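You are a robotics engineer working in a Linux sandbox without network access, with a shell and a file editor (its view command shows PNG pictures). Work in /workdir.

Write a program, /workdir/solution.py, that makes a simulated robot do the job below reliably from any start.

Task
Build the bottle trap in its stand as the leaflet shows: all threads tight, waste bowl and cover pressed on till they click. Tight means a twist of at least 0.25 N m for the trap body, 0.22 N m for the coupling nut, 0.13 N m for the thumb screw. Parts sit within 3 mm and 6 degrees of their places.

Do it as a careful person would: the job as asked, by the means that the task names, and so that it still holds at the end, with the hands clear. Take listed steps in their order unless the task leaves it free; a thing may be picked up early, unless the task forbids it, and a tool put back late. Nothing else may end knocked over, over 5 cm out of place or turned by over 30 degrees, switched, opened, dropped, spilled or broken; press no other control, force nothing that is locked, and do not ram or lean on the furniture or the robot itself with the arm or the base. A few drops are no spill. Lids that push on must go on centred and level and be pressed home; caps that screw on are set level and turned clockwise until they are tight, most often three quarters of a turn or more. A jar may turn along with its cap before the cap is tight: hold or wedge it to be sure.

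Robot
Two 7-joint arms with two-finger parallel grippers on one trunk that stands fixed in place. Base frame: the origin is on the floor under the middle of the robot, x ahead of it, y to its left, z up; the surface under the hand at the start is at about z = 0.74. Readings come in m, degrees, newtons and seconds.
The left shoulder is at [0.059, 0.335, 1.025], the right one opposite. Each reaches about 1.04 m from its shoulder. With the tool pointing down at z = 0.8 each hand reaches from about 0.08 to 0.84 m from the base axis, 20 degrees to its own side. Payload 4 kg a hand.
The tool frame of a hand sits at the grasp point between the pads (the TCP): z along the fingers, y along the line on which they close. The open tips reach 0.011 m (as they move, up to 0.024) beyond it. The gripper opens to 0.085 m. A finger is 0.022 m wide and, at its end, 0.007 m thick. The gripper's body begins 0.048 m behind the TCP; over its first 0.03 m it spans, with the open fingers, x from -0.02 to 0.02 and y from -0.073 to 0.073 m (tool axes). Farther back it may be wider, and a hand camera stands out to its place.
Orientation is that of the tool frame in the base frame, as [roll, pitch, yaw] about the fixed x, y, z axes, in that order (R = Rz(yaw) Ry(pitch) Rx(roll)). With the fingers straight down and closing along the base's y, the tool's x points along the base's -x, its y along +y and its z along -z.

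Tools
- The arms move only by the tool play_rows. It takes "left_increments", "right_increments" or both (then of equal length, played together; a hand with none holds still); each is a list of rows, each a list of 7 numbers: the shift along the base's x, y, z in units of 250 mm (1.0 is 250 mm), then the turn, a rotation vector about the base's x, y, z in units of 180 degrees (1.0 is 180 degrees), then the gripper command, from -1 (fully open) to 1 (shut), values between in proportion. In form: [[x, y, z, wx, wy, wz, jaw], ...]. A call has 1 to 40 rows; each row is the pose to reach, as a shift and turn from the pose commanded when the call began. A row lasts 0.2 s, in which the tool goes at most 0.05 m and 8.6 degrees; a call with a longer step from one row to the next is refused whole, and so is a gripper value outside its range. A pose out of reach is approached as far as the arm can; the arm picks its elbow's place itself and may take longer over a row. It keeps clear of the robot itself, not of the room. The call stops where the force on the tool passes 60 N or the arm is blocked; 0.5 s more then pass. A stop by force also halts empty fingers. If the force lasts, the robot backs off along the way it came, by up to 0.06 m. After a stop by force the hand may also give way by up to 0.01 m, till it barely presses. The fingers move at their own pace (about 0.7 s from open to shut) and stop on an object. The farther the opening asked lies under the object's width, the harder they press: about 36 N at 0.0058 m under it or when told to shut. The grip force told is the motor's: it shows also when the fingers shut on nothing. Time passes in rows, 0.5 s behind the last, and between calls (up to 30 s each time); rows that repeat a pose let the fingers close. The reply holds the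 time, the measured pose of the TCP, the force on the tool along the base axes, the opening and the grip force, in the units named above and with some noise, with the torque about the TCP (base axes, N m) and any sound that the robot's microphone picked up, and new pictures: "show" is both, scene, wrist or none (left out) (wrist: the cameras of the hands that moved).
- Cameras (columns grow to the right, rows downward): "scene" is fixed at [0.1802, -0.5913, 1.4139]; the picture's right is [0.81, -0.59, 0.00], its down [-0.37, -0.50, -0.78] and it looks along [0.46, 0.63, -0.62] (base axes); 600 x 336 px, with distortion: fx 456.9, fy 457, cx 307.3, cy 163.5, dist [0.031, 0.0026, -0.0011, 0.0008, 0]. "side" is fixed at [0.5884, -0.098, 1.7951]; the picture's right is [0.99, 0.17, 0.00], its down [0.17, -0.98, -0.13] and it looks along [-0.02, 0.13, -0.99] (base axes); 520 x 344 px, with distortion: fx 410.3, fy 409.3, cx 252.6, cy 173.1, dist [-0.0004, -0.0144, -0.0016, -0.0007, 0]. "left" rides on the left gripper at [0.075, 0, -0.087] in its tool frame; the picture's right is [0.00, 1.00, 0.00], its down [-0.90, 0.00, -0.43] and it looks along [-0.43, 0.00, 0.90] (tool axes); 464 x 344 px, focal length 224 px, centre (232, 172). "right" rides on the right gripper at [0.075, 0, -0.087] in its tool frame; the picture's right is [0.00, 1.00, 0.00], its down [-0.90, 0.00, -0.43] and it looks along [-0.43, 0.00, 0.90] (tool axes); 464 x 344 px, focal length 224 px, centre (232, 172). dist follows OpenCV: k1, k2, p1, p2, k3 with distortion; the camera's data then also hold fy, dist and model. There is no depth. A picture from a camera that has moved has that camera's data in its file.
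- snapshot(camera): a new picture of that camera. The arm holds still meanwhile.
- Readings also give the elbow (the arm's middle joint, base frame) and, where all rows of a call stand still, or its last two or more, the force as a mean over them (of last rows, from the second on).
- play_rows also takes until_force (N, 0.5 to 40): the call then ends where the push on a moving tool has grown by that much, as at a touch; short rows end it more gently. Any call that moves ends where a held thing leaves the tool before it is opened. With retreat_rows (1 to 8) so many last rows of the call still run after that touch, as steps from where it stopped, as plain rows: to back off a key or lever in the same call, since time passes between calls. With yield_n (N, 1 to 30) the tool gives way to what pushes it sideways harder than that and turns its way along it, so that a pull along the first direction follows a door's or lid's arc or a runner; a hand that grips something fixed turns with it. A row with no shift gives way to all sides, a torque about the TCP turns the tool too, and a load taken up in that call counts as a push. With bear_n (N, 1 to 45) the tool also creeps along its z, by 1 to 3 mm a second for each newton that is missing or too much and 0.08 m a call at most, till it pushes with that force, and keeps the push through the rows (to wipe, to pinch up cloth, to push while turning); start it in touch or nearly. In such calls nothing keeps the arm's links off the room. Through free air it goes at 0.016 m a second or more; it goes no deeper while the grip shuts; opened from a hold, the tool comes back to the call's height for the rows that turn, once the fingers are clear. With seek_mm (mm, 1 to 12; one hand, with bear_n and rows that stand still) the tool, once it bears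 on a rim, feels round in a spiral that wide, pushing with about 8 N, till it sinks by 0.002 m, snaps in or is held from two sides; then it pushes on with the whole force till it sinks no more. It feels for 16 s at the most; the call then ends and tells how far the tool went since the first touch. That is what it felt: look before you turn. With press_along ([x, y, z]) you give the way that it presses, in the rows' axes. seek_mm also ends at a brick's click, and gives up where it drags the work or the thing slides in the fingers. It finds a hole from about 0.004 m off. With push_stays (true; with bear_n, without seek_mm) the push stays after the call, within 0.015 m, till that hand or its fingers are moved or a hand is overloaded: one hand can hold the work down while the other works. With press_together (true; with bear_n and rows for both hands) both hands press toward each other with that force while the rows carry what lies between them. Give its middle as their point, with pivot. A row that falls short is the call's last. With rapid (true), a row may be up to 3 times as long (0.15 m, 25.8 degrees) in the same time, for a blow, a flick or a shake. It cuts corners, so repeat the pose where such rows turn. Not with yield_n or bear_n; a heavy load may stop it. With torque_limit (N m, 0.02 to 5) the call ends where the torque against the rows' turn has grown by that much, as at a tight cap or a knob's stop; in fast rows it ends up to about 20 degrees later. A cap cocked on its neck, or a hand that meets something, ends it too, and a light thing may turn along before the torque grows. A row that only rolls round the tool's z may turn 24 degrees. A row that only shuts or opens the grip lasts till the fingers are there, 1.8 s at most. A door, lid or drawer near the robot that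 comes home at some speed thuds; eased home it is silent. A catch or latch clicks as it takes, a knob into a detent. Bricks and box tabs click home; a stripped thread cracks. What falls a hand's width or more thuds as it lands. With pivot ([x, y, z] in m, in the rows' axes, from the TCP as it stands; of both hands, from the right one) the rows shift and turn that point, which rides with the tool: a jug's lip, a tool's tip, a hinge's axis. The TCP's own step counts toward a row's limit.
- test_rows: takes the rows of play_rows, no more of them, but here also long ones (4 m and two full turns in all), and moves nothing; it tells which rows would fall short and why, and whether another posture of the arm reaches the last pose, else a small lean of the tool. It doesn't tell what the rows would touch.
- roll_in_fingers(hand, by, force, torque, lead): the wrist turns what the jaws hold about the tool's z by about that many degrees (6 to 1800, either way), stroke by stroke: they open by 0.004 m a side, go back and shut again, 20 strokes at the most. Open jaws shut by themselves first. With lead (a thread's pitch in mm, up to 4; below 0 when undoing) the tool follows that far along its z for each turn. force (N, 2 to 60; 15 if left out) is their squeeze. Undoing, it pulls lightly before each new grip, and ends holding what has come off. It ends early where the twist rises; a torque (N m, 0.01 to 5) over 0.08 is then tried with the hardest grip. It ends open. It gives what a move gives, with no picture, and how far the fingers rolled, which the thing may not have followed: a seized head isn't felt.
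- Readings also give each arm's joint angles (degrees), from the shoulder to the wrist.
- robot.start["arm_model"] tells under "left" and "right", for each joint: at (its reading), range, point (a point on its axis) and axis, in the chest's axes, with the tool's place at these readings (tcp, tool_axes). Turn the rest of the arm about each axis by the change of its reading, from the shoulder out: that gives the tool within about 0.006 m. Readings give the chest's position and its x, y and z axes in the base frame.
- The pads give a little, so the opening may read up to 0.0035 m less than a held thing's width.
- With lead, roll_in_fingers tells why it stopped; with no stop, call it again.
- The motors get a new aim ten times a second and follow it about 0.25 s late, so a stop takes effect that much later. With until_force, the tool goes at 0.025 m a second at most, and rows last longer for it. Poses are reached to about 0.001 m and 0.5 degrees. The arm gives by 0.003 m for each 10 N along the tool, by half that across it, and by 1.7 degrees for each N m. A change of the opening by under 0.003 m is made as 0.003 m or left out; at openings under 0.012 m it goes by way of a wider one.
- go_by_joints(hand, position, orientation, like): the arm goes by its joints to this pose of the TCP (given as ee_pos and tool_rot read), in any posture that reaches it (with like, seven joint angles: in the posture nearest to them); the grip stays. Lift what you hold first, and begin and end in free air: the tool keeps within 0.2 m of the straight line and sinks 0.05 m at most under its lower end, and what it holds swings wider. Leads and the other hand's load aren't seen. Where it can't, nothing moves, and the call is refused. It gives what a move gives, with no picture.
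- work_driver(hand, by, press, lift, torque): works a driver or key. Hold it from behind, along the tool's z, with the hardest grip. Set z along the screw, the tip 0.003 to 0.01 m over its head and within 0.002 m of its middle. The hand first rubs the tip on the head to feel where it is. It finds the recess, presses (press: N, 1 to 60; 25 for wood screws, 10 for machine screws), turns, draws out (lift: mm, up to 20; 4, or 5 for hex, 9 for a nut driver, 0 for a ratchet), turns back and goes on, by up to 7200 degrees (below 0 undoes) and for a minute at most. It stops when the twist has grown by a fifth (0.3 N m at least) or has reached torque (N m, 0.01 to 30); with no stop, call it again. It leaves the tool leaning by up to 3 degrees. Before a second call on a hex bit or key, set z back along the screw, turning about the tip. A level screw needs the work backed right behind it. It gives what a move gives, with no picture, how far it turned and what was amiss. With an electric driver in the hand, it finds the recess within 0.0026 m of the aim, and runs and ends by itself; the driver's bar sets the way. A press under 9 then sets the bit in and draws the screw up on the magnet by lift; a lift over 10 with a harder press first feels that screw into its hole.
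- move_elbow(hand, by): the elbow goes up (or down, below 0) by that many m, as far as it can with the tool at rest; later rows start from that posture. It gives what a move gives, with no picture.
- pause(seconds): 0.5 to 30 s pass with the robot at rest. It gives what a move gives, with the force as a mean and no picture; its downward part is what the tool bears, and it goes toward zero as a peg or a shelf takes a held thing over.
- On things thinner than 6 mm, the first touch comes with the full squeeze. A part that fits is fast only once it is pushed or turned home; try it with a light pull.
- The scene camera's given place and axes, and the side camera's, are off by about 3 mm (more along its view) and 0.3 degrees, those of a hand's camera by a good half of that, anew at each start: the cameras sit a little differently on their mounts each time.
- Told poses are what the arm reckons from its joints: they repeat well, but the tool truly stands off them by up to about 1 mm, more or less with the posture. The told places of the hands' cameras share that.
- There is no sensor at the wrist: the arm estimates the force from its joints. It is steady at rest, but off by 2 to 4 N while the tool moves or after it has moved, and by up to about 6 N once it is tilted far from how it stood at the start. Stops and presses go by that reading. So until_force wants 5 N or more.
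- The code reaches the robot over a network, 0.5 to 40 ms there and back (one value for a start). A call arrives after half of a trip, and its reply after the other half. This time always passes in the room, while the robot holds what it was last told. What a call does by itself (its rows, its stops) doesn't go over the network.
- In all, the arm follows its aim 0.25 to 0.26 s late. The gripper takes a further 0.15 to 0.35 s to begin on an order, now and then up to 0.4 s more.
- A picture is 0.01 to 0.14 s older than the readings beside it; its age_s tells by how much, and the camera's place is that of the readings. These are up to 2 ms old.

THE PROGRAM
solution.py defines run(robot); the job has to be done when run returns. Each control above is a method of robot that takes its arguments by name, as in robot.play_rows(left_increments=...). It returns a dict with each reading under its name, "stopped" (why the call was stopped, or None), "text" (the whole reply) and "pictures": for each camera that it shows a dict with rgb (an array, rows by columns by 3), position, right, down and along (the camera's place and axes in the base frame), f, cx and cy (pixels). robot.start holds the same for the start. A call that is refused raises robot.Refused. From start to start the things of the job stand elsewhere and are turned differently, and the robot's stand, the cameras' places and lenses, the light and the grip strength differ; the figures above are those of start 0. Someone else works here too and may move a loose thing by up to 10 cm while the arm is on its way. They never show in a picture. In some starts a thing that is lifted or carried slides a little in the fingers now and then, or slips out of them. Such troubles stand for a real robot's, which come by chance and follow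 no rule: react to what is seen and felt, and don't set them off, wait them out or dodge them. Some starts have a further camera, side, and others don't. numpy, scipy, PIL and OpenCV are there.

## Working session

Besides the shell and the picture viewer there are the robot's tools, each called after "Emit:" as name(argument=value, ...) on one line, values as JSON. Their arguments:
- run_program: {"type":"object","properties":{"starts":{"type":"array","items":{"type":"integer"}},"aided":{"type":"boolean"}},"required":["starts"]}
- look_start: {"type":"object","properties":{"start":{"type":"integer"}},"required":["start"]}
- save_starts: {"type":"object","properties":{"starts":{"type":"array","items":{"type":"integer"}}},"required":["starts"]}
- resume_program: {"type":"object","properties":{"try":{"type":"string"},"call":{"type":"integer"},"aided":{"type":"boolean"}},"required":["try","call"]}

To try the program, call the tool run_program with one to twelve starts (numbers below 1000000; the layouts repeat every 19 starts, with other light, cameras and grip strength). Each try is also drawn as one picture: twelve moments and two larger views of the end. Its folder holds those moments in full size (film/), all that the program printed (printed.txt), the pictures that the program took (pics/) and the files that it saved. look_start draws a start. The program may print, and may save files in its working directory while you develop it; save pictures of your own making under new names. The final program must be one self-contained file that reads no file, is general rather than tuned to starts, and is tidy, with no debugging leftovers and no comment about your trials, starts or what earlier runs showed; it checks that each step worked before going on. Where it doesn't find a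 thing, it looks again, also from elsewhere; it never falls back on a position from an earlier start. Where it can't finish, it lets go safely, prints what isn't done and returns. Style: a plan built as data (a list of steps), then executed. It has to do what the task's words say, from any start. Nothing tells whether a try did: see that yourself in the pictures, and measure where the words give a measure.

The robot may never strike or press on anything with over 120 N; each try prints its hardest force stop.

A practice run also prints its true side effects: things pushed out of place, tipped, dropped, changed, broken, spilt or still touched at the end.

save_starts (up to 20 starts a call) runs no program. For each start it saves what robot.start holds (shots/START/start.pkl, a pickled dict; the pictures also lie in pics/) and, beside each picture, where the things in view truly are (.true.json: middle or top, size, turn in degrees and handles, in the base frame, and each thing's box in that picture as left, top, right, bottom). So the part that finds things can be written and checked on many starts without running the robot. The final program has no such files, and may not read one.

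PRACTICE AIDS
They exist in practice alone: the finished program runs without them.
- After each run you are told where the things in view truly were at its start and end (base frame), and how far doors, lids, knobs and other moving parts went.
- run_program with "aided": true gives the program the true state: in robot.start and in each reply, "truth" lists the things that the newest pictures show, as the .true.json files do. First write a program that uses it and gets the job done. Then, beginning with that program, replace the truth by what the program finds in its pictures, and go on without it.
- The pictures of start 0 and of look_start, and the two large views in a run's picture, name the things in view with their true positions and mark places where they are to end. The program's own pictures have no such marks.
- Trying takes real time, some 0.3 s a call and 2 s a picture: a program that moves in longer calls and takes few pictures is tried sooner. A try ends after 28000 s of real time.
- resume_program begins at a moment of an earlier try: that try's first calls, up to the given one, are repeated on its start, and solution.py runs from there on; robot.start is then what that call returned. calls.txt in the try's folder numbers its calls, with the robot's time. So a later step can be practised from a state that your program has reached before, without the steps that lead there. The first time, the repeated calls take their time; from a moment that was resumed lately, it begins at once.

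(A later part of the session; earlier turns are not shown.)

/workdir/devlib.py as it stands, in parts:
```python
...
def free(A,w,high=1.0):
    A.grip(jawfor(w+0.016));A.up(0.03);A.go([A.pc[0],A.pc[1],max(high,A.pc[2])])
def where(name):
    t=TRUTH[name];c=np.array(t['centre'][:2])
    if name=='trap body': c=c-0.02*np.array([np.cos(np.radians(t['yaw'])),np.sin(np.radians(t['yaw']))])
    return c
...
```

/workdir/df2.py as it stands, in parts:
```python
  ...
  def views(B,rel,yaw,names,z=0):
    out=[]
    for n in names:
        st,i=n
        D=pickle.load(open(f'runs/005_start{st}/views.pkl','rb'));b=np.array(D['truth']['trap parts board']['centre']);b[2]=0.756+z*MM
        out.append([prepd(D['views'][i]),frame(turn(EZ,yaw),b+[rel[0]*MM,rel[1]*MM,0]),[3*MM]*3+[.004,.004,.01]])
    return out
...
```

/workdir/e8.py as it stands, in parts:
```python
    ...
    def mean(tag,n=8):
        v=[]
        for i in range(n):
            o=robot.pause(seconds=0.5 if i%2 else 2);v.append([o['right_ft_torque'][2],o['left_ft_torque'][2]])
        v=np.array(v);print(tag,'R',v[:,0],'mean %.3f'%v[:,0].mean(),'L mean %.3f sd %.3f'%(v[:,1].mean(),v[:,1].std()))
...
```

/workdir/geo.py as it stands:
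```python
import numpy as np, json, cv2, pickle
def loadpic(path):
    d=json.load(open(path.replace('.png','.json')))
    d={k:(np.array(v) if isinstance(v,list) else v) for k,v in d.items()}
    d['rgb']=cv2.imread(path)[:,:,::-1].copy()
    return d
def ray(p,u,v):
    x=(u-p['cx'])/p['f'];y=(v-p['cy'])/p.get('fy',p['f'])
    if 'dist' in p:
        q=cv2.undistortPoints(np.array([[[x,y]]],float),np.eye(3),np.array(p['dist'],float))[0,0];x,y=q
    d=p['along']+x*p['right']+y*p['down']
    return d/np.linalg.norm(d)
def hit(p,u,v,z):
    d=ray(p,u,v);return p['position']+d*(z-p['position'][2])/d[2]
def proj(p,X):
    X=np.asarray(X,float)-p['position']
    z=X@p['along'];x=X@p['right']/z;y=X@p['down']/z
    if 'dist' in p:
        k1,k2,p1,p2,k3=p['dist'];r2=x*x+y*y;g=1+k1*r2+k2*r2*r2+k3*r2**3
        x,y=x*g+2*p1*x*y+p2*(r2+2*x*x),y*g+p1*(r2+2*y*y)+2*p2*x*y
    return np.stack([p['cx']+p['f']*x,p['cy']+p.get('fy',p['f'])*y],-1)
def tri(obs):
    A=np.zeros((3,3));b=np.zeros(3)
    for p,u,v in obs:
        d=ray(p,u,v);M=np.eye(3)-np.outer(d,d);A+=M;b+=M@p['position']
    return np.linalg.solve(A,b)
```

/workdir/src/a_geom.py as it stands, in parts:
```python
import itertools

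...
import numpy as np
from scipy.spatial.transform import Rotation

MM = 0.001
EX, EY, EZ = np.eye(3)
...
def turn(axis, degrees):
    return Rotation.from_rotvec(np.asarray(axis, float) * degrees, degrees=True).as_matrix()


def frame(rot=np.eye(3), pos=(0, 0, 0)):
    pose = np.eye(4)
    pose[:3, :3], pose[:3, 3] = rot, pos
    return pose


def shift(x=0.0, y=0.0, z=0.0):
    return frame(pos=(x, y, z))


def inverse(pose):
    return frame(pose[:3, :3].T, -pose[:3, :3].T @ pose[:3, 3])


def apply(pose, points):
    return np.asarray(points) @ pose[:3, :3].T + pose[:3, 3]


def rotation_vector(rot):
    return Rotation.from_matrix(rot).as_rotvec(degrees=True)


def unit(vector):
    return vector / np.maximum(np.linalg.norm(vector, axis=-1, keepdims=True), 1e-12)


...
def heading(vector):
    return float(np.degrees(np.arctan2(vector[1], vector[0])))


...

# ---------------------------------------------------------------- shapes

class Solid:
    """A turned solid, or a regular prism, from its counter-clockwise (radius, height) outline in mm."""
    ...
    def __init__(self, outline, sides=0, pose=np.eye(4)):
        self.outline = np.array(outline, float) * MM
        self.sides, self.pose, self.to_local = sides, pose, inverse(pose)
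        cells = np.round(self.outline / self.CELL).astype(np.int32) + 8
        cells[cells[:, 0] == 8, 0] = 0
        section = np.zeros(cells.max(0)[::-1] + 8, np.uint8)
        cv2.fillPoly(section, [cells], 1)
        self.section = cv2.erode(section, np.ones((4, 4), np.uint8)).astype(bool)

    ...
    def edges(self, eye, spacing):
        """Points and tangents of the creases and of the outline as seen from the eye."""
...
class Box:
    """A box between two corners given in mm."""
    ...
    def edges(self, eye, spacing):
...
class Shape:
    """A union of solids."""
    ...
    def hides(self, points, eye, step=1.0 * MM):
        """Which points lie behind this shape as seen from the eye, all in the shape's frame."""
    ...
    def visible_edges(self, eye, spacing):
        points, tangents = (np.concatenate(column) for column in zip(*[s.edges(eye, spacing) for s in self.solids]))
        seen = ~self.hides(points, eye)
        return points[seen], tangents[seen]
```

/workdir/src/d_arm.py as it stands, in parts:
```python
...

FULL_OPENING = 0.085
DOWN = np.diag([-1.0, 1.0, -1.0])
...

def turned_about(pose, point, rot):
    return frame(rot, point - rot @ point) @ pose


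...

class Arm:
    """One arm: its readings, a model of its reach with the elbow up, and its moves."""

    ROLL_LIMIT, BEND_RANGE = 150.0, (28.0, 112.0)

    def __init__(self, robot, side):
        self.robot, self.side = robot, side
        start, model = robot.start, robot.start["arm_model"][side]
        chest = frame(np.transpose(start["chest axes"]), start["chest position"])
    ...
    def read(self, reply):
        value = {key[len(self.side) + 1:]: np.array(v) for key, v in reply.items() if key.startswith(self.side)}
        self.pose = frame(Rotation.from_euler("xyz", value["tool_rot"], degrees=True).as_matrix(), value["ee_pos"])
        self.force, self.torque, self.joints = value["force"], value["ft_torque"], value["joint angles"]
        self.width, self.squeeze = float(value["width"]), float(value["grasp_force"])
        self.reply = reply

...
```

View /workdir/v/a.png

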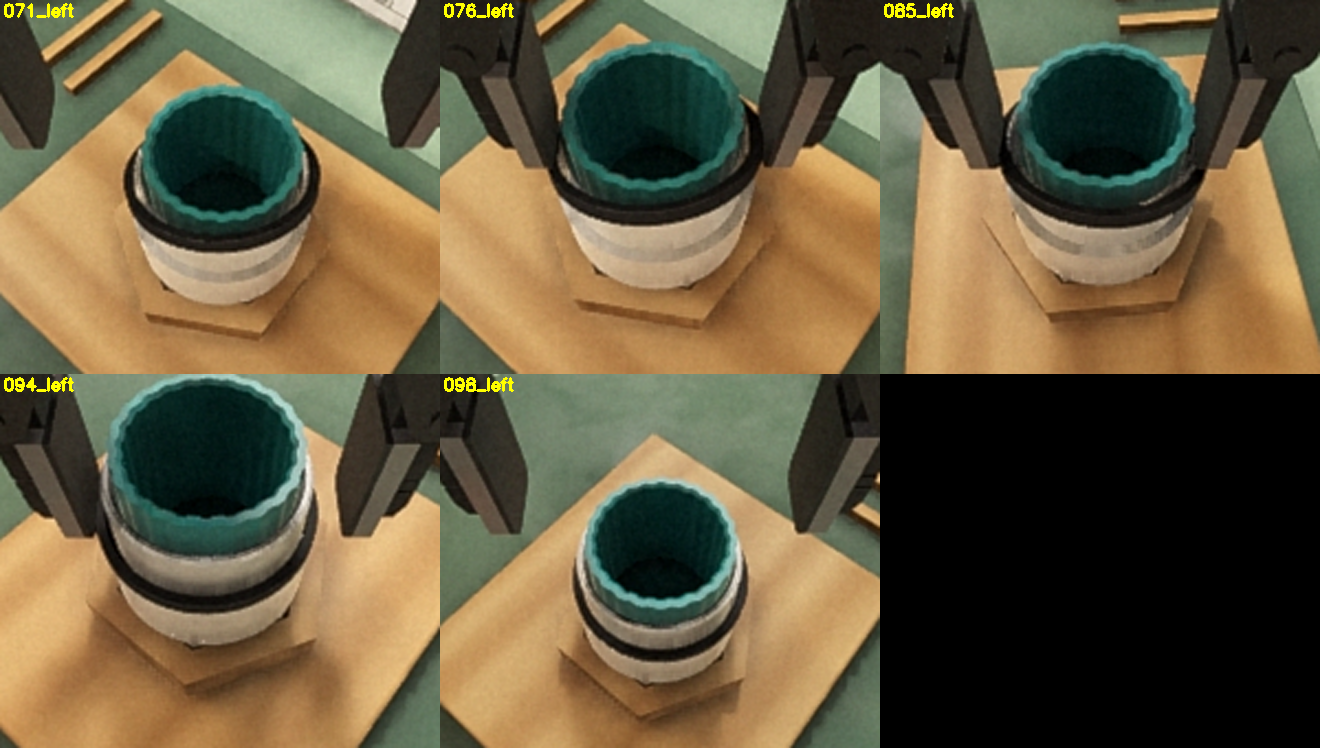

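```bash
cd /workdir; cat df1.py | head -40; cat df2.py | head -50; cat gv.py | head -30
```

```text
from dimfit import *
import re
d2='runs/002_start0/pics/';d3='runs/003_start1/pics/'
DOWN=np.diag([-1.,1,-1])
def tube(ri,ro,h,z=0): return [(ri,z),(ro,z),(ro,z+h),(ri,z+h)]
OUT=lambda z:frame(turn(EY,90),(0,0,z*MM))
M={
'cup':(lambda a,zh,R,zs,rn,H,ri,zf:Shape(Solid([(0,zh),(R,zh),(R,zs),(rn,zs),(rn,H),(ri,H),(ri,zf),(0,zf)]),Solid([(0,0),(a,0),(a,zh),(0,zh)],6)),dict(a=25.5,zh=16,R=29.3,zs=42,rn=26,H=58,ri=23.3,zf=19),['H']),
'sieve':(lambda R,H,ri:Shape(Solid([(0,0),(R,0),(R,H),(ri,H),(ri,2),(0,2)])),dict(R=22.3,H=49,ri=20),['H']),
'pipe':(lambda ri,R,z1,z2,rc,H:Shape(Solid([(ri,0),(R,0),(R,z1),(rc,z1),(rc,z2),(R,z2),(R,H),(ri,H)])),dict(ri=13,R=16,z1=71,z2=74,rc=19.5,H=127),['H']),
'nut':(lambda ri,R,H,rh,zi:Shape(Solid([(ri,0),(R,0),(R,H),(rh,H),(rh,zi),(ri,zi)])),dict(ri=21.7,R=25.3,H=29,rh=17,zi=26),['H']),
'body':(lambda ri,R,z1,r1,z2,rn,H,rh,zo,ro,lo,zi:Shape(Solid([(ri,0),(R,0),(R,z1),(r1,z2),(rn,z2),(rn,H),(rh,H),(rh,zi),(ri,zi)]),Solid(tube(13,ro,lo-27,27),0,OUT(zo))),dict(ri=26.7,R=29.7,z1=62,r1=28,z2=64,rn=21,H=76,rh=17,zo=44,ro=16,lo=70,zi=60),['H']),
'bowl':(lambda ri,r0,z0,r1,z1,R,z2,rn,H,rh,zf,rb,zb:Shape(Solid([(ri,0),(r0,0),(r0,z0),(r1,z0),(r1,z1),(R,z1),(R,z2),(rn,z2),(rn,H),(rh,H),(rh,zf),(rb,zf),(rb,zb),(3.3,zb),(3.3,16),(ri,16)])),dict(ri=16.5,r0=20.5,z0=19,r1=26,z1=37,R=30,z2=40,rn=24.5,H=48,rh=22.5,zf=22,rb=6,zb=29),['H']),
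'strainer':(lambda rh,r0,z0,R,H,ri,zf:Shape(Solid([(rh,0),(r0,0),(r0,z0),(R,z0),(R,H),(ri,H),(ri,zf),(rh,zf)])),dict(rh=3.5,r0=21.5,z0=16.5,R=29.7,H=18.7,ri=19,zf=2),['R']),
'cover':(lambda ri,r0,z0,R,z1,r1,H:Shape(Solid([(ri,0),(r0,0),(r0,z0),(R,z0),(R,z1),(r1,H),(0,H),(0,z0),(ri,z0)])),dict(ri=9.5,r0=13.5,z0=11,R=29,z1=16,r1=26,H=19),['R']),
}
lines=open('runs/003_start1/printed.txt').read().split('\n')
def pose(l):
    p=np.array(re.search(r'p \[(.*?)\]',l).group(1).split(),float);r=eval(re.search(r'rpy (\[.*?\])',l).group(1))
    return frame(Rotation.from_euler('xyz',r,degrees=True).as_matrix(),p)
B=np.array([0.546,0.001,0.756]);B0=np.array([0.596,0.051,0.756])
D={'cup':((-87,-12,-23),'027_left 032_right 034_right',(-85,130,-90),'045_left 047_left'),'sieve':((-55,116,0),'049_left 053_right 056_right',(5,130,0),'058_left'),'pipe':((1,254,0),'070_left 075_right 077_right',(-83,35,0),'062_left'),'nut':((95,338,0),'092_left 097_right 099_right',(-20,270,0),'051_left'),'body':((95,220,90),'114_left 119_right 121_right',(95,220,90),'055_left'),'bowl':((-85,-130,0),'138_right 143_left 145_left',(-85,-130,0),'037_right 040_right'),'strainer':((-59,-257,0),'159_right 164_left 166_left',(-43,-270,0),'029_right'),'cover':((86,-295,0),'180_right 184_left 186_left',(42,-267,0),'031_right')}
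rows=[]
for n in sys.argv[1:]:
    build,dims,fixed=M[n];a,pa,b,pb=D[n]
    i=[k for k,l in enumerate(lines) if l.startswith(n+' ')][0]
    T=frame(turn(EZ,a[2]),B+[a[0]*MM,a[1]*MM,0]);G=inverse(pose(lines[i]))@T
    pa=pa.split();sg=[3*MM]*3
    views=[[prep(d3+pa[0]+'.png'),T,sg+[.005,.005,.1]],[prep(d3+pa[1]+'.png'),pose(lines[i+1])@G,sg+[.02,.02,.1]],[prep(d3+pa[2]+'.png'),pose(lines[i+3])@G,sg+[.02,.02,.1]]]
    views+=[[prep(d2+q+'.png'),frame(turn(EZ,b[2]),B0+[b[0]*MM,b[1]*MM,0]),sg+[.005,.005,.1]] for q in pb.split()]
    for v in views: v[1]=coarse(v[0],v[1],build(**dims),8)
    print(n,end=' ');dims,sh=fit(build,dims,views,fixed,R0=3)
    rows.append(np.hstack([draw(v[0],v[1],sh) for v in views[:4]]))
cv2.imwrite('v/a.png',np.vstack(rows))
from dimfit import *
import pickle
def prepd(v):
    p=dict(v['pic']);p['T']=cam(p);u,_,vt=np.linalg.svd(p['T'][:3,:3]);p['T'][:3,:3]=u@vt
    p['im']=cv2.GaussianBlur(p['rgb'].astype(np.float32),(0,0),0.6);return p
def tube(ri,ro,h,z=0): return [(ri,z),(ro,z),(ro,z+h),(ri,z+h)]
if __name__=='__main__':
  d2='runs/002_start0/pics/';d3='runs/003_start1/pics/'
  rows=[]
  def views(B,rel,yaw,names,z=0):
    out=[]
    for n in names:
        st,i=n
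        D=pickle.load(open(f'runs/005_start{st}/views.pkl','rb'));b=np.array(D['truth']['trap parts board']['centre']);b[2]=0.756+z*MM
        out.append([prepd(D['views'][i]),frame(turn(EZ,yaw),b+[rel[0]*MM,rel[1]*MM,0]),[3*MM]*3+[.004,.004,.01]])
    return out
  def close(n,p,yaw=-90): return [prep(n+'.png'),frame(turn(EZ,yaw),p),[3*MM]*3+[.004,.004,.01]]
  def go(name,build,dims,vs,fixed):
    for v in vs: v[1]=coarse(v[0],v[1],build(**dims),5)
    print(name,end=' ');dims,sh=fit(build,dims,vs,fixed,R0=3,dsig=2.5);rows.append(np.hstack([draw(v[0],v[1],sh,spacing=2*MM) for v in vs[:4]]))
  go('stand',lambda a,b,h,ro,ri,H,zf:Shape(Box((-a,-b,0),(a,b,h)),Solid(tube(ri,ro,H-zf,zf),6)),dict(a=80,b=70,h=20,ro=35,ri=26,H=34,zf=20),views(0,(40,0),-90,[(8,3),(17,3),(1,4),(0,10),(8,5),(17,6),(0,9),(1,11)]),['a','b'])
  ring=lambda ri,ro,h,a,b,l:Shape(Solid(tube(ri,ro,h,7)),Box((a,-l,0),(b,l,7)),Box((-b,-l,0),(-a,l,7)))
  go('red',ring,dict(ri=16.7,ro=20.5,h=7,a=8,b=15,l=35),[close(d2+'049_left',(.511,.271,.756)),close(d2+'047_left',(.511,.271,.756)),close(d3+'049_left',(.461,.221,.756)),close(d3+'070_left',(.461,.221,.756))]+views(0,(-85,220),-90,[(8,3),(17,3)]),['ro'])
  go('blue',ring,dict(ri=16.7,ro=20.5,h=5,a=8,b=15,l=35),[close(d2+'049_left',(.511,.356,.756)),close(d2+'051_left',(.511,.356,.756)),close(d3+'070_left',(.461,.306,.756))]+views(0,(-85,305),-90,[(8,3),(17,3)]),['ro'])
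  go('seal',ring,dict(ri=27,ro=30,h=5,a=8,b=15,l=35),[close(d3+'114_left',(.641,.131,.756)),close(d2+'058_left',(.691,.181,.756))]+views(0,(95,130),-90,[(8,4),(17,3),(17,5),(8,5)]),['ro'])
  cv2.imwrite('v/a.png',np.vstack(rows));rows=[]
  go('orange',ring,dict(ri=25,ro=30,h=5,a=8,b=15,l=35),[close(d2+'037_right',(.601,-.079,.756)),close(d2+'027_right',(.601,-.079,.756))]+views(0,(5,-130),-90,[(0,9),(0,10),(1,9),(1,11)]),['ro'])
  go('yellow',ring,dict(ri=25,ro=30,h=4,a=8,b=15,l=35),[close(d2+'027_right',(.691,-.079,.756))]+views(0,(95,-130),-90,[(0,9),(0,10),(1,9),(1,11),(0,11)]),['ro'])
  go('peg',lambda ri,ro,h:Shape(Solid(tube(ri,ro,h))),dict(ri=3.7,ro=9,h=15),[close(d2+'031_right',(.601,-.169,.756)),close(d2+'029_right',(.601,-.169,.756)),close(d3+'180_right',(.551,-.219,.756)),close(d2+'027_right',(.601,-.169,.756))],[])
  def sv(n,c,yaw):
    R=turn(EZ,yaw)@turn(EY,90);return [prep(n+'.png'),frame(R,np.array(c)-R[:,2]*0.0215),[3*MM]*3+[.1,.02,.1]]
  go('screw',lambda rs,zs,R,H:Shape(Solid([(0,0),(rs,0),(rs,zs),(R,zs),(R,H),(0,H)])),dict(rs=3,zs=14,R=8.8,H=43),[sv(d2+n,(.705,-.267,.765),1) for n in ['034_right','027_right','031_right']]+[sv(d3+'180_right',(.662,-.206,.765),-94)],['H'])
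  cv2.imwrite('v/b.png',np.vstack(rows))
from dimfit import *
DOWN=np.diag([-1.,1,-1])
d='runs/004_start1/pics/'
ims=[]
for n,yaw,ax in [('054',145.3,0),('059',145.1,0),('061',235.3,1)]:
    p=prep(d+n+'_right.png');T=frame(turn(EZ,yaw)@DOWN,(0.58,0.08,1.0))
    # rectify onto the tool plane
    S=2.6;a=np.arange(-120,120,1/S);z=np.arange(-220,40,1/S)
    A,Z=np.meshgrid(a,z);P=np.zeros(A.shape+(3,));P[...,ax]=A*MM;P[...,2]=Z*MM
    uv=project(p,apply(T,P)).astype(np.float32)
    im=cv2.remap(p['rgb'][:,:,::-1].copy(),uv[...,0],uv[...,1],cv2.INTER_CUBIC)
    im=(255*(im/255.)**0.6).astype(np.uint8)
    for k in range(-120,121,20):
        cv2.line(im,(int((k+120)*S),0),(int((k+120)*S),im.shape[0]),(0,255,255) if k else (0,0,255),1);cv2.putText(im,str(k),(int((k+120)*S)+1,10),0,0.35,(0,0,255))
    for k in range(-220,41,20):
        cv2.line(im,(0,int((k+220)*S)),(im.shape[1],int((k+220)*S)),(0,255,255) if k else (0,0,255),1);cv2.putText(im,str(k),(0,int((k+220)*S)-2),0,0.35,(0,0,255))
    ims.append(im)
cv2.imwrite('v/a.png',np.hstack(ims))
```

```bash
cd /workdir; cat > src/b_parts.py <<'E'
# ---------------------------------------------------------------- the kit (lengths in mm)

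def tube(inner, outer, height, foot=0.0):
    return [(inner, foot), (outer, foot), (outer, foot + height), (inner, foot + height)]


def turned(*outline):
    return Shape(Solid(outline))


def rails(x, y):
    return [Box((x - 34, y + side * 12 - 3.3, 0), (x + 34, y + side * 12 + 3.3, 7)) for side in (-1, 1)]


@dataclass(frozen=True, eq=False)
class Item:
    """A piece of the kit. Its frame has the origin under its foot and z along its axis."""

    name: str
    colour: str
    shape: Shape
    width: float = 0.0       # across the place where it is gripped
    grip: float = 0.0        # of the finger tips above its foot
    seat: float = 0.0        # of its foot above the board, once it is home
    proud: float = 0.0       # how far above the seat it rests before it is screwed or pressed home
    period: float = 0.0      # degrees after which it looks the same again; 0 if it is round
    squashed: float = 0.0    # width of a rubber ring in the shut fingers


TABLE_HEIGHT, BOARD_THICKNESS, RAIL_HEIGHT = 0.74, 16 * MM, 7 * MM
BOARD_HALF_SIZE = np.array([145, 360]) * MM
SCREW_PEG = shift(5 * MM, -220 * MM)
FIXTURES = Shape(*rails(95, 130), *rails(-85, 220), *rails(-85, 305), *rails(5, -130), *rails(95, -130),
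                 Solid(tube(0, 12, 22), pose=shift(5 * MM, 220 * MM)), Solid(tube(3.4, 9, 15), pose=SCREW_PEG))
BOARD = Item("parts board", "board", Shape(Box((-145, -360, -16), (145, 360, 0)), *FIXTURES.solids), period=360)
STAND = Item("stand", "wood", Shape(Box((-70, -80, 0), (70, 80, 20)),
                                    Solid(tube(25.8, 36, 14, 20), 6, frame(turn(EZ, 90)))), period=180)

CUP = Item("trap cup", "white", Shape(
    Solid([(0, 15.4), (29.6, 15.4), (29.6, 40.6), (26.1, 40.6), (26.1, 58), (23.3, 58), (23.3, 19), (0, 19)]),
    Solid(tube(0, 25.2, 15.4), 6, frame(turn(EZ, 90)))), width=52, grip=44, seat=20, period=60)
SIEVE = Item("hair sieve", "teal", turned((0, 0), (22.5, 0), (22.5, 49), (19.4, 49), (19.4, 2), (0, 2)),
             width=44.8, grip=36, seat=39)
SEAL = Item("cup seal", "black", turned(*tube(26.6, 30, 5)), width=60, grip=0.8, seat=60.4, squashed=27.2)
BODY = Item("trap body", "white", Shape(
    Solid([(27, 0), (29.7, 0), (29.7, 62.5), (27.2, 64.5), (20.9, 64.5), (20.9, 76), (16.6, 76), (16.6, 60), (27, 60)]),
    Solid(tube(13, 16, 42.5, 27), pose=frame(turn(EY, 90), (0, 0, 43 * MM)))),
    width=42, grip=66, seat=65, proud=6, period=360)
PIPE = Item("dip pipe", "grey", turned((13, 0), (15.8, 0), (15.8, 71.6), (19.3, 71.6), (19.3, 74.6), (15.8, 74.6),
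                                       (15.8, 127), (13, 127)), width=32, grip=98, seat=69.4)
WASHER = Item("pipe washer", "red", turned(*tube(16.5, 20.5, 7)), width=41, grip=0.8, seat=144, squashed=19)
SLIP_RING = Item("slip ring", "blue", turned(*tube(16.6, 20.5, 5)), width=40.8, grip=0.8, seat=151)
NUT = Item("coupling nut", "white", turned((22.2, 0), (25.3, 0), (25.3, 29), (17.2, 29), (17.2, 26.2), (22.2, 26.2)),
           width=50.8, grip=13, seat=133, proud=4)
BOWL = Item("waste bowl", "white", turned(
    (16.3, 0), (20, 0), (20, 19.2), (25.7, 19.2), (25.7, 36.7), (29.9, 36.7), (29.9, 40.5), (24.2, 40.5), (24.2, 48),
    (21.9, 48), (21.9, 22), (6.5, 22), (6.5, 29.5), (3.3, 29.5), (3.3, 18), (16.3, 18)),
    width=48.4, grip=41.5, seat=178, proud=1.2)
GASKET = Item("waste gasket", "orange", turned(*tube(24.9, 30, 5)), width=60, grip=0.8, seat=218.4, squashed=27.4)
FIBRE_WASHER = Item("fibre washer", "yellow", turned(*tube(24.7, 30, 4)), width=59.6, grip=0.7, seat=223.2)
STRAINER = Item("waste strainer", "steel", turned(
    (3.7, 0), (21.3, 0), (21.3, 16.1), (29.7, 16.1), (29.7, 18.5), (19.1, 18.5), (19.1, 2.2), (3.7, 2.2)),
    width=59.2, grip=12, seat=211.2)
SCREW = Item("thumb screw", "brass", turned((0, 0), (2.7, 0), (2.7, 13.2), (8.8, 13.2), (8.8, 43), (0, 43)),
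             width=17.6, grip=30, seat=202, proud=6)
COVER = Item("waste cover", "steel", turned(
    (9.3, 0), (13.8, 0), (13.8, 11.2), (29, 11.2), (29, 15.7), (25.9, 18.8), (0, 18.8), (0, 11.2), (9.3, 11.2)),
    width=57.6, grip=9, seat=233.6, proud=1.6)
PARTS = (CUP, SIEVE, SEAL, BODY, PIPE, WASHER, SLIP_RING, NUT, BOWL, GASKET, FIBRE_WASHER, STRAINER, SCREW, COVER)
E
sed -i 's/^import itertools$/import itertools\nfrom dataclasses import dataclass/' src/a_geom.py
cat > lib.py <<'E'
import glob as _g
for _f in sorted(_g.glob('/workdir/src/*.py')): exec(compile(open(_f).read(),_f,'exec'))
import json,pickle,time
np.set_printoptions(suppress=True,precision=3,linewidth=220)
BYNAME={p.name:p for p in PARTS};BYNAME['trap stand']=STAND;BYNAME['trap parts board']=BOARD
def truth_of(s):
    d={}
    for f in _g.glob(f'/workdir/shots/{s%19}/pics/*.true.json'):
        for t in json.load(open(f))['things']: d[t['name']]=t
    return d
def true_pose(t):
    it=BYNAME[t['name']];c=np.array(t['centre'])
    if it is BOARD: return frame(turn(EZ,t['yaw']+90),[c[0],c[1],t['foot_top_z'][0]+0.016])
    if it is STAND: return frame(turn(EZ,t['yaw']+90),[c[0],c[1],t['foot_top_z'][0]])
    if t['tilt']>20: return None
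    R=turn(EZ,t['yaw']+(90 if it is CUP else 0))
    if it is BODY: c=c-R[:,0]*0.02
    return frame(R,[c[0],c[1],t['foot_top_z'][0]])
E
cat > cs.py <<'E'
from lib import *
from geo import loadpic,proj
rows={}
for s in range(19):
    T=truth_of(s);got={}
    for side in ('left','right'):
        p=loadpic(f'shots/{s}/pics/000_{side}.png');im=p['rgb'].astype(float)
        for n,t in T.items():
            if n not in BYNAME: continue
            it=BYNAME[n];P=true_pose(t)
            if P is None: continue
            c=it.shape.cloud
            if it is BOARD: c=c[c[:,2]==0][::7]
            else: c=c[~it.shape.hides(c,apply(inverse(P),p['position']))]
            uv=np.round(proj(p,apply(P,c))-0.5).astype(int);ok=(uv[:,0]>0)&(uv[:,0]<463)&(uv[:,1]>0)&(uv[:,1]<205)
            if ok.mean()<(0.9 if it not in (BOARD,STAND) else 0.15): continue
            v=im[uv[ok,1],uv[ok,0]]
            if it in (WASHER,GASKET,FIBRE_WASHER,SLIP_RING):
                k={WASHER:v[:,0]/v[:,1],GASKET:v[:,0]/v[:,1],FIBRE_WASHER:v[:,1]/(v[:,2]+5),SLIP_RING:v[:,2]/v[:,1]}[it];v=v[k>np.percentile(k,70)]
            if it is SEAL: v=v[v.sum(1)<np.percentile(v.sum(1),30)]
            got.setdefault(n,[]).append(np.median(v,0))
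    print(s,*[np.round(x) for x in got['trap parts board']],'wood',*[np.round(x) for x in got.get('trap stand',[])])
    b=np.mean(got['trap parts board'],0)
    for n in got:
        for x in got[n]: rows.setdefault(n,[]).append(x/b*[62,88,68])
for n,v in rows.items():
    v=np.array(v);l=np.log(v+8);f=np.stack([l[:,0]-l[:,1],l[:,2]-l[:,1],l.mean(1)],1)
    print(f'{n:18s}',len(v),np.round(np.median(v,0)),np.round(np.median(f,0),2),np.round(f.std(0),2))
E
python3 cs.py
```

```text
0 [79. 88. 69.] [70. 84. 65.] wood [125.  88.  54.] [125.  91.  54.]
1 [57. 67. 53.] [66. 90. 77.] wood [113.  79.  48.] [133. 110.  75.]
2 [70. 86. 72.] [75. 90. 72.] wood [119.  90.  59.] [130.  94.  58.]
3 [65. 76. 60.] [73. 87. 67.] wood [116.  81.  49.] [152. 110.  65.]
4 [80. 91. 69.] [81. 98. 76.] wood [129.  89.  51.] [125.  90.  54.]
5 [ 92. 105.  77.] [108. 127.  93.] wood
6 [73. 82. 63.] [ 92. 106.  81.] wood [134.  94.  55.] [174. 126.  75.]
7 [88. 96. 69.] [ 90. 104.  73.] wood [137.  92.  51.] [146. 102.  56.]
8 [61. 74. 60.] [60. 72. 57.] wood [66. 50. 32.] [126.  91.  52.]
9 [69. 80. 59.] [69. 74. 51.] wood [120.  85.  48.] [128.  83.  44.]
10 [105. 122. 101.] [ 95. 116.  92.] wood [184. 137.  89.] [146. 110.  67.]
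11 [83. 98. 75.] [ 85. 108.  88.] wood [141. 102.  59.] [152. 114.  67.]
12 [82. 89. 68.] [ 98. 117.  91.] wood [137.  95.  57.] [153. 110.  69.]
13 [71. 83. 61.] [69. 82. 60.] wood [128.  89.  49.] [129.  91.  52.]
14 [72. 83. 59.] [73. 87. 63.] wood [115.  80.  43.] [124.  87.  50.]
15 [65. 74. 54.] [76. 93. 71.] wood [129.  89.  48.] [139. 102.  59.]
16 [80. 90. 67.] [71. 81. 59.] wood [148. 105.  61.] [126.  85.  46.]
17 [76. 96. 76.] [74. 97. 75.] wood [128.  97.  58.] [139. 107.  63.]
18 [66. 76. 58.] [59. 69. 53.] wood [110.  77.  45.] [102.  70.  40.]
trap cup           33 [ 98. 114.  96.] [-0.15 -0.11  4.7 ] [0.03 0.04 0.13]
hair sieve         29 [21. 61. 53.] [-0.9  -0.1   3.91] [0.07 0.04 0.09]
dip pipe           8 [71. 85. 79.] [-0.17 -0.09  4.46] [0.04 0.05 0.12]
pipe washer        25 [108.  55.  41.] [ 0.64 -0.25  4.26] [0.17 0.17 0.41]
slip ring          19 [ 62.  96. 139.] [-0.39  0.33  4.62] [0.04 0.03 0.11]
waste gasket       26 [98. 61. 25.] [ 0.42 -0.72  4.13] [0.06 0.11 0.24]
coupling nut       18 [111. 125. 113.] [-0.14 -0.11  4.82] [0.04 0.04 0.15]
waste bowl         22 [92. 98. 88.] [-0.1  -0.13  4.61] [0.04 0.04 0.13]
trap stand         36 [106.  92.  55.] [ 0.14 -0.47  4.49] [0.03 0.03 0.11]
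trap parts board   38 [62. 88. 68.] [-0.32 -0.23  4.38] [0.03 0.02 0.06]
waste strainer     18 [ 92. 108.  98.] [-0.15 -0.05  4.67] [0.03 0.04 0.24]
fibre washer       11 [75. 70. 22.] [ 0.06 -0.94  4.06] [0.05 0.29 0.38]
waste cover        8 [107. 124. 117.] [-0.14 -0.06  4.83] [0.03 0.03 0.09]
cup seal           8 [21. 23. 15.] [-0.1  -0.29  3.3 ] [0.13 0.25 0.27]/workdir/cs.py:19: RuntimeWarning: divide by zero encountered in divide
  k={WASHER:v[:,0]/v[:,1],GASKET:v[:,0]/v[:,1],FIBRE_WASHER:v[:,1]/(v[:,2]+5),SLIP_RING:v[:,2]/v[:,1]}[it];v=v[k>np.percentile(k,70)]
/workdir/cs.py:19: RuntimeWarning: invalid value encountered in divide
  k={WASHER:v[:,0]/v[:,1],GASKET:v[:,0]/v[:,1],FIBRE_WASHER:v[:,1]/(v[:,2]+5),SLIP_RING:v[:,2]/v[:,1]}[it];v=v[k>np.percentile(k,70)]
```

```bash
cd /workdir; cat > src/c_hand.py <<'E'
# ---------------------------------------------------------------- the hand (tool frame)

FULL_OPENING, PAD_HALF_WIDTH = 0.085, 11 * MM
DOWN = np.diag([-1.0, 1.0, -1.0])


def tip_reach(opening):
    """How far the finger tips reach beyond the tool's origin at this opening."""
    sine = 0.643 - (FULL_OPENING - opening) / 2 / 0.05715
    return 0.011 + 0.05715 * (np.sqrt(1 - sine ** 2) - 0.766)


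def tool_rotation(yaw, pitch=0.0):
    """Fingers down, camera opposite to the yaw heading; the pitch swings the fingers toward that heading."""
    return turn(EZ, yaw) @ turn(EY, -pitch) @ DOWN


def hand_boxes(opening):
    """Boxes that enclose the hand and the wrist; the first two are the pads."""
    y, z = opening / 2 / MM, tip_reach(opening) / MM
    fingers = [(11, y, y + 7, z - 37.5, z), (8, y, y + 15, z - 10, z - 4), (8, y, y + 19, z - 17, z - 10),
               (12, y, y + 25, z - 26, z - 17), (18, y, y + 33, z - 45, z - 26),
               (20, max(y - 8, 0), min(y + 45, 76), z - 62, z - 42), (20, 0, 76, -92, z - 60)]
    boxes = [Box((-x, min(s * y0, s * y1), z0), (x, max(s * y0, s * y1), z1))
             for x, y0, y1, z0, z1 in fingers for s in (-1, 1)]
    return boxes + [Box((-20, -42, -100), (20, 42, -48)), Box((-55, -20, -121), (-30, 20, -81)),
                    Box((62, -25, -115), (98, 25, -81)), Box((38, -20, -125), (75, 20, -100)),
                    Box((35, -45, -177), (85, 45, -128)), Box((-42, -42, -360), (42, 42, -97))]
E
python3 - <<'E'
s=open('/workdir/src/d_arm.py').read()
a=s.index('FULL_OPENING = 0.085');b=s.index('def turned_about');c=s.index('class Arm:')
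geo=s[b:c]
s=s[:a]+s[c:]
open('/workdir/src/e_arm.py','w').write(s)
g=open('/workdir/src/a_geom.py').read()
g=g.replace('# ---------------------------------------------------------------- shapes',geo+'# ---------------------------------------------------------------- shapes')
g=g.replace('self.sides, self.pose, self.to_local = sides, pose, inverse(pose)','self.sides, self.pose, self.to_local = sides, pose, np.linalg.inv(pose)')
g=g.replace("from scipy.spatial.transform","from scipy import ndimage\nfrom scipy.spatial.transform").replace("from dataclasses import dataclass","from dataclasses import dataclass\nfrom functools import cached_property")
open('/workdir/src/a_geom.py','w').write(g)
E
rm src/d_arm.py
cat > src/d_vision.py <<'E'
# ---------------------------------------------------------------- pictures

BOARD_RGB = np.array([72.0, 88.0, 76.0])
# log(red/green), log(blue/green), their spread, and the range of log brightness, with the board at BOARD_RGB
COLOURS = {"board": (-0.18, -0.13, 0.07, 3.3, 5.4), "wood": (0.30, -0.38, 0.12, 3.6, 5.4),
           "white": (0.02, -0.01, 0.07, 4.2, 5.9), "grey": (-0.02, 0.04, 0.07, 3.2, 4.9),
           "steel": (0.0, 0.03, 0.07, 3.3, 5.9), "black": (0.0, -0.02, 0.16, 2.0, 3.7),
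           "teal": (-0.80, 0.0, 0.30, 2.6, 5.0), "blue": (-0.25, 0.45, 0.20, 3.6, 5.4),
           "red": (0.85, -0.05, 0.25, 3.2, 5.2), "orange": (0.70, -0.75, 0.22, 3.4, 5.2),
           "yellow": (0.20, -0.95, 0.25, 3.6, 5.4), "brass": (0.30, -0.90, 0.28, 3.0, 5.4)}
DIRECTIONS = 8


class View:
    """A hand camera's picture with the camera's pose; the hand in it is masked out."""

    def __init__(self, picture, tool, opening, mount):
        axes = Rotation.from_matrix(np.transpose([picture[key] for key in ("right", "down", "along")])).as_matrix()
        self.told, self.tool, self.opening = frame(axes, picture["position"]), tool, opening
        self.focal, self.centre = picture["f"], np.array([picture["cx"], picture["cy"]]) - 0.5
        self.raw = cv2.GaussianBlur(np.asarray(picture["rgb"], np.float32), (0, 0), 0.6)
        self.size = np.array(self.raw.shape[1::-1])
        self.set_mount(mount)
        self.balance(None)

    def set_mount(self, mount):
        self.camera = self.told @ mount
        self.eye = self.camera[:3, 3]
        hand = np.zeros(self.raw.shape[:2], np.uint8)
        for box in hand_boxes(self.opening)[:15]:
            corners = self.project(apply(self.tool, list(itertools.product(*zip(box.low, box.high)))))
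            cv2.fillConvexPoly(hand, cv2.convexHull(np.round(corners).astype(np.int32)), 1)
        self.free = cv2.dilate(hand, np.ones((5, 5), np.uint8)) == 0
        self.free[:3], self.free[-3:], self.free[:, :3], self.free[:, -3:] = False, False, False, False

    def balance(self, board_rgb):
        """Scales the colours so that the board, seen as board_rgb, has its usual colour."""
        if board_rgb is None:
            red, green, blue = np.moveaxis(self.raw, -1, 0)
            greenish = self.free & (green > 1.04 * red) & (green > 1.06 * blue) & (green > 30)
            pixels = self.raw[greenish] if greenish.any() else BOARD_RGB[None]
            board_rgb = np.median(pixels[pixels[:, 1] <= np.median(pixels[:, 1])], 0)
        self.image, self.shares = (self.raw * (BOARD_RGB / board_rgb)).astype(np.float32), {}

    def project(self, points):
        local = (points - self.eye) @ self.camera[:3, :3]
        return local[..., :2] / np.maximum(local[..., 2:], 0.005) * self.focal + self.centre

    def pixels(self, uv):
        cols, rows = np.moveaxis(np.clip(uv + 0.5, 0, self.size - 1).astype(int), -1, 0)
        return rows, cols

    def sees(self, points):
        return self.free[self.pixels(self.project(points))]

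    def share(self, colour):
        """For each pixel, how surely it has this colour rather than another of the kit's."""
        if not self.shares:
            red, green, blue = np.moveaxis(np.log(self.image + 8), -1, 0)
            level, weights = (red + green + blue) / 3, {}
            for name, (warm, cool, spread, darkest, brightest) in COLOURS.items():
                misfit = (((red - green - warm) ** 2 + (blue - green - cool) ** 2) / spread ** 2
                          + (level - np.clip(level, darkest, brightest)) ** 2 / 0.12 ** 2)
                weights[name] = 1 / (1 + misfit / 2) ** 2
            best = np.max(list(weights.values()), 0) + 0.01
            self.shares = {name: (weight / best) ** 2 for name, weight in weights.items()}
        return self.shares[colour]

    @cached_property
    def edge_maps(self):
        """For each direction across an edge, how clear an edge there is at each pixel."""
        smooth = np.log(cv2.GaussianBlur(self.image, (0, 0), 0.5) + 25)
        across, down = (cv2.Sobel(smooth, -1, dx, 1 - dx) / 8 for dx in (1, 0))
        total = np.linalg.norm(np.hypot(across, down), axis=2) + 1e-6
        maps = []
        for angle in np.arange(DIRECTIONS) * np.pi / DIRECTIONS:
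            slope = np.linalg.norm(across * np.cos(angle) + down * np.sin(angle), axis=2)
            maps.append(slope ** 2 / (slope ** 2 + 0.055 ** 2) * (slope / total) ** 4)
        return np.array(maps, np.float32)

    def hidden(self, points, others):
        hidden = np.zeros(len(points), bool)
        for shape, pose in others:
            back = inverse(pose)
            hidden |= shape.hides(apply(back, points), apply(back, self.eye))
        return hidden

    def outline(self, shape, pose, others=(), pixels=2.5):
        """The shape's edge points and tangents (in its frame) that the camera can see."""
        eye = apply(inverse(pose), self.eye)
        spacing = pixels * np.linalg.norm(eye - shape.middle) / self.focal
        points, tangents = shape.visible_edges(eye, spacing)
        seen = ~self.hidden(apply(pose, points), others)
        return points[seen], tangents[seen]

    def across(self, points, tangents):
        """Pixels of edge points and the unit normals of the edges in the picture."""
        uv = self.project(points)
        along = unit(self.project(points + 1e-4 * tangents) - uv)
        return uv, along[:, ::-1] * [-1, 1]

    def measure(self, pose, outline, radius, masked=True):
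        """Finds the picture's edges near an outline: world points, pixel gradients, offsets and weights."""
        points = apply(pose, outline[0])
        uv, normal = self.across(points, outline[1] @ pose[:3, :3].T)
        steps = np.arange(-radius - 1, radius + 1.01, 0.25)
        profile = 0
        for side in (-1, 0, 1):
            at = np.float32(uv[:, None] + steps[:, None] * normal[:, None] + side * (normal[:, ::-1] * [1, -1])[:, None])
            profile = profile + cv2.remap(self.image, at[..., 0], at[..., 1], cv2.INTER_CUBIC) / 3
        slope, steps = np.linalg.norm(profile[:, 4:] - profile[:, :-4], axis=2), steps[3:-3]
        before, here, after = slope[:, :-2], slope[:, 1:-1], slope[:, 2:]
        merit = (here >= after) * (here > before) * np.minimum(here, 30) * np.exp(-(steps / radius) ** 2)
        best = np.arange(len(uv)), merit.argmax(1)
        offset = steps[best[1]] + 0.125 * (before - after)[best] / np.minimum((before - 2 * here + after)[best], -1e-6)
        weight = np.clip((here[best] - 4) / 15, 0, 1) * (merit[best] > 0) / (1 + (offset / (0.4 * radius)) ** 2) ** 2
        gradient = np.stack([np.sum((self.project(points + 1e-5 * axis) - uv) * normal, 1) / 1e-5
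                             for axis in np.eye(3)], 1)
        return points, gradient, np.where(weight > 0, offset, 0), weight * (self.free[self.pixels(uv)] if masked else 1)


def twist_rows(points, gradient, centre, axes):
    """How a shift and a turn about the centre, in these axes, move edge points across their edges."""
    return np.hstack([gradient @ axes, np.cross(points - centre, gradient) @ axes])


def twisted(pose, twist, centre, axes):
    rot = Rotation.from_rotvec(axes @ twist[3:]).as_matrix()
    return shift(*(axes @ twist[:3])) @ turned_about(pose, centre, rot)


def stiffness(slack):
    """Weights of a prior from its slack: three shifts in mm and three turns in degrees."""
    return 1 / (np.array(slack) * np.repeat([MM, np.pi / 180], 3)) ** 2


def fit(shape, pose, views, slack, others=(), radius=4.0, axes=np.eye(3), centre=None):
    """Moves a shape, within its slack, until its edges lie on those in the pictures."""
    centre = apply(pose, shape.middle) if centre is None else centre
    prior, twist, found = stiffness(slack), np.zeros(6), pose
    for step in range(9):
        if step in (0, 4):
            outlines = [view.outline(shape, found, others) for view in views]
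        matrix, vector = np.diag(prior), -prior * twist
        for view, outline in zip(views, outlines):
            if len(outline[0]):
                points, gradient, offset, weight = view.measure(found, outline, max(1.5, radius * 0.72 ** step))
                rows = twist_rows(points, gradient, centre + axes @ twist[:3], axes)
                matrix, vector = matrix + (rows.T * weight) @ rows, vector + rows.T @ (weight * offset)
        twist = twist + np.linalg.solve(matrix, vector)
        found = twisted(pose, twist, centre, axes)
    return found


def calibrate(views, mount, landmarks):
    """Finds how the camera sits on its mount from views of landmarks at several headings and of its own fingers."""
    poses = [pose for _, pose in landmarks]
    prior = np.concatenate([stiffness((3, 3, 3, 0.5, 0.5, 0.5))] + [stiffness((20, 20, 5, 0.03, 0.03, 3))] * len(poses))
    state = np.zeros(len(prior))
    for step in range(10):
        matrix, vector = np.diag(prior), -prior * state
        if step % 3 == 0:
            sights = []
            for view in views:
                pads = Shape(*hand_boxes(view.opening)[:2])
                sights.append((view, None, view.outline(pads, view.tool)))
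                sights += [(view, i, view.outline(shape, poses[i], pixels=4)) for i, (shape, _) in enumerate(landmarks)]
        for view, i, outline in sights:
            pose = view.tool if i is None else poses[i]
            points, gradient, offset, weight = view.measure(pose, outline, max(1.5, 7 * 0.75 ** step), i is not None)
            rows = np.zeros((len(points), len(prior)))
            rows[:, :6] = -twist_rows(points, gradient, view.eye, view.camera[:3, :3])
            if i is not None:
                rows[:, 6 * i + 6:6 * i + 12] = twist_rows(points, gradient, pose[:3, 3], np.eye(3))
            matrix, vector = matrix + (rows.T * weight) @ rows, vector + rows.T @ (weight * offset)
        change = np.linalg.solve(matrix, vector)
        state += change
        mount = mount @ twisted(np.eye(4), change[:6], np.zeros(3), np.eye(3))
        poses = [twisted(pose, change[6 * i + 6:6 * i + 12], pose[:3, 3], np.eye(3)) for i, pose in enumerate(poses)]
        for view in views:
            view.set_mount(mount)
    return mount, poses
E
cat >> lib.py <<'E'
def load005(s):
    D=pickle.load(open(f'/workdir/runs/005_start{s}/views.pkl','rb'))
    return D['truth'],[(v['side'],v['tag'],View(v['pic'],frame(v['R'],v['p']),v['w'],np.eye(4))) for v in D['views']]
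def drawon(view,items,scale=2,crop=None,mask=False):
    im=np.clip(view.raw[:,:,::-1],0,255).astype(np.uint8)
    if mask: im[~view.free]=im[~view.free]//2+np.array([60,0,0],np.uint8)
    im=cv2.resize(im,None,fx=scale,fy=scale,interpolation=cv2.INTER_CUBIC)
    for sh,P in items:
        uv=view.project(apply(P,view.outline(sh,P,pixels=5/scale)[0]))
        for q in (uv+0.5)*scale-0.5: cv2.circle(im,(int(round(q[0])),int(round(q[1]))),0 if scale<2.5 else 1,(255,0,255),-1)
    if crop is not None: im=im[int(crop[1]*scale):int(crop[3]*scale),int(crop[0]*scale):int(crop[2]*scale)]
    return im[::-1,::-1].copy()
def grid(ims,cols,out='/workdir/v/a.png'):
    h=max(i.shape[0] for i in ims);w=max(i.shape[1] for i in ims)
    ims=[cv2.copyMakeBorder(i,0,h-i.shape[0],0,w-i.shape[1],0) for i in ims]
    while len(ims)%cols: ims.append(np.zeros_like(ims[0]))
    cv2.imwrite(out,np.vstack([np.hstack(ims[i:i+cols]) for i in range(0,len(ims),cols)]))
def six(P): return np.r_[P[:3,3]*1000,rotation_vector(P[:3,:3])]
E
cat > t1.py <<'E'
from lib import *
ims=[]
for s in (0,1,2,5,8,17):
    T,V=load005(s);B=true_pose(T['trap parts board']);S=true_pose(T['trap stand'])
    for side in ('left','right'):
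        vs=[v for sd,tag,v in V if sd==side and tag=='cal'];t=time.time()
        m,(b,st)=calibrate(vs,np.eye(4),[(BOARD.shape,B),(STAND.shape,S)])
        print(s,side,six(m),'board',six(b)-six(B),'stand',(six(st)-six(S))[[0,1,2,5]],round(time.time()-t,1))
        if s in (2,8): ims.append(drawon(vs[0],[(BOARD.shape,b),(STAND.shape,st),(Shape(*hand_boxes(vs[0].opening)[:2]),vs[0].tool)],scale=1.6,mask=True))
grid(ims,2)
E
python3 t1.py
```

```text
0 left [-0.974  0.015 -1.647  0.241  0.255 -0.288] board [ 1.163 -0.611 -1.403 -0.041  0.011  0.115] stand [ 1.599 -0.719 -1.48   0.299] 6.3
0 right [ 0.457  1.055  0.199 -0.003  0.322 -0.23 ] board [-0.168 -0.379 -2.547  0.022 -0.011  0.263] stand [-0.168  0.235 -2.858  0.282] 6.4
1 left [ 1.192 -0.143 -0.103 -0.398  0.036  0.554] board [-2.021 -0.319  0.724 -0.031 -0.002 -0.757] stand [-0.96  -1.227 -0.713 -0.67 ] 6.2
1 right [-1.36   1.362 -0.717  0.093  0.191 -0.27 ] board [-0.957  0.004 -1.912  0.024 -0.008  0.433] stand [-0.818  0.808 -2.394  0.409] 6.1
2 left [ 1.299  0.412  0.183 -0.1   -0.582  0.698] board [-3.189 -2.176  0.209 -0.036 -0.005 -0.879] stand [-3.384 -2.703  0.978 -0.866] 6.3
2 right [ 0.117  1.543  1.751  0.087 -0.215  0.119] board [ 0.144  0.133 -1.582  0.008 -0.012  0.03 ] stand [-0.013  0.394 -1.018  0.128] 6.7Traceback (most recent call last):
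  File "/workdir/t1.py", line 4, in <module>
    T,V=load005(s);B=true_pose(T['trap parts board']);S=true_pose(T['trap stand'])
                                                                  ~^^^^^^^^^^^^^^
KeyError: 'trap stand'
```

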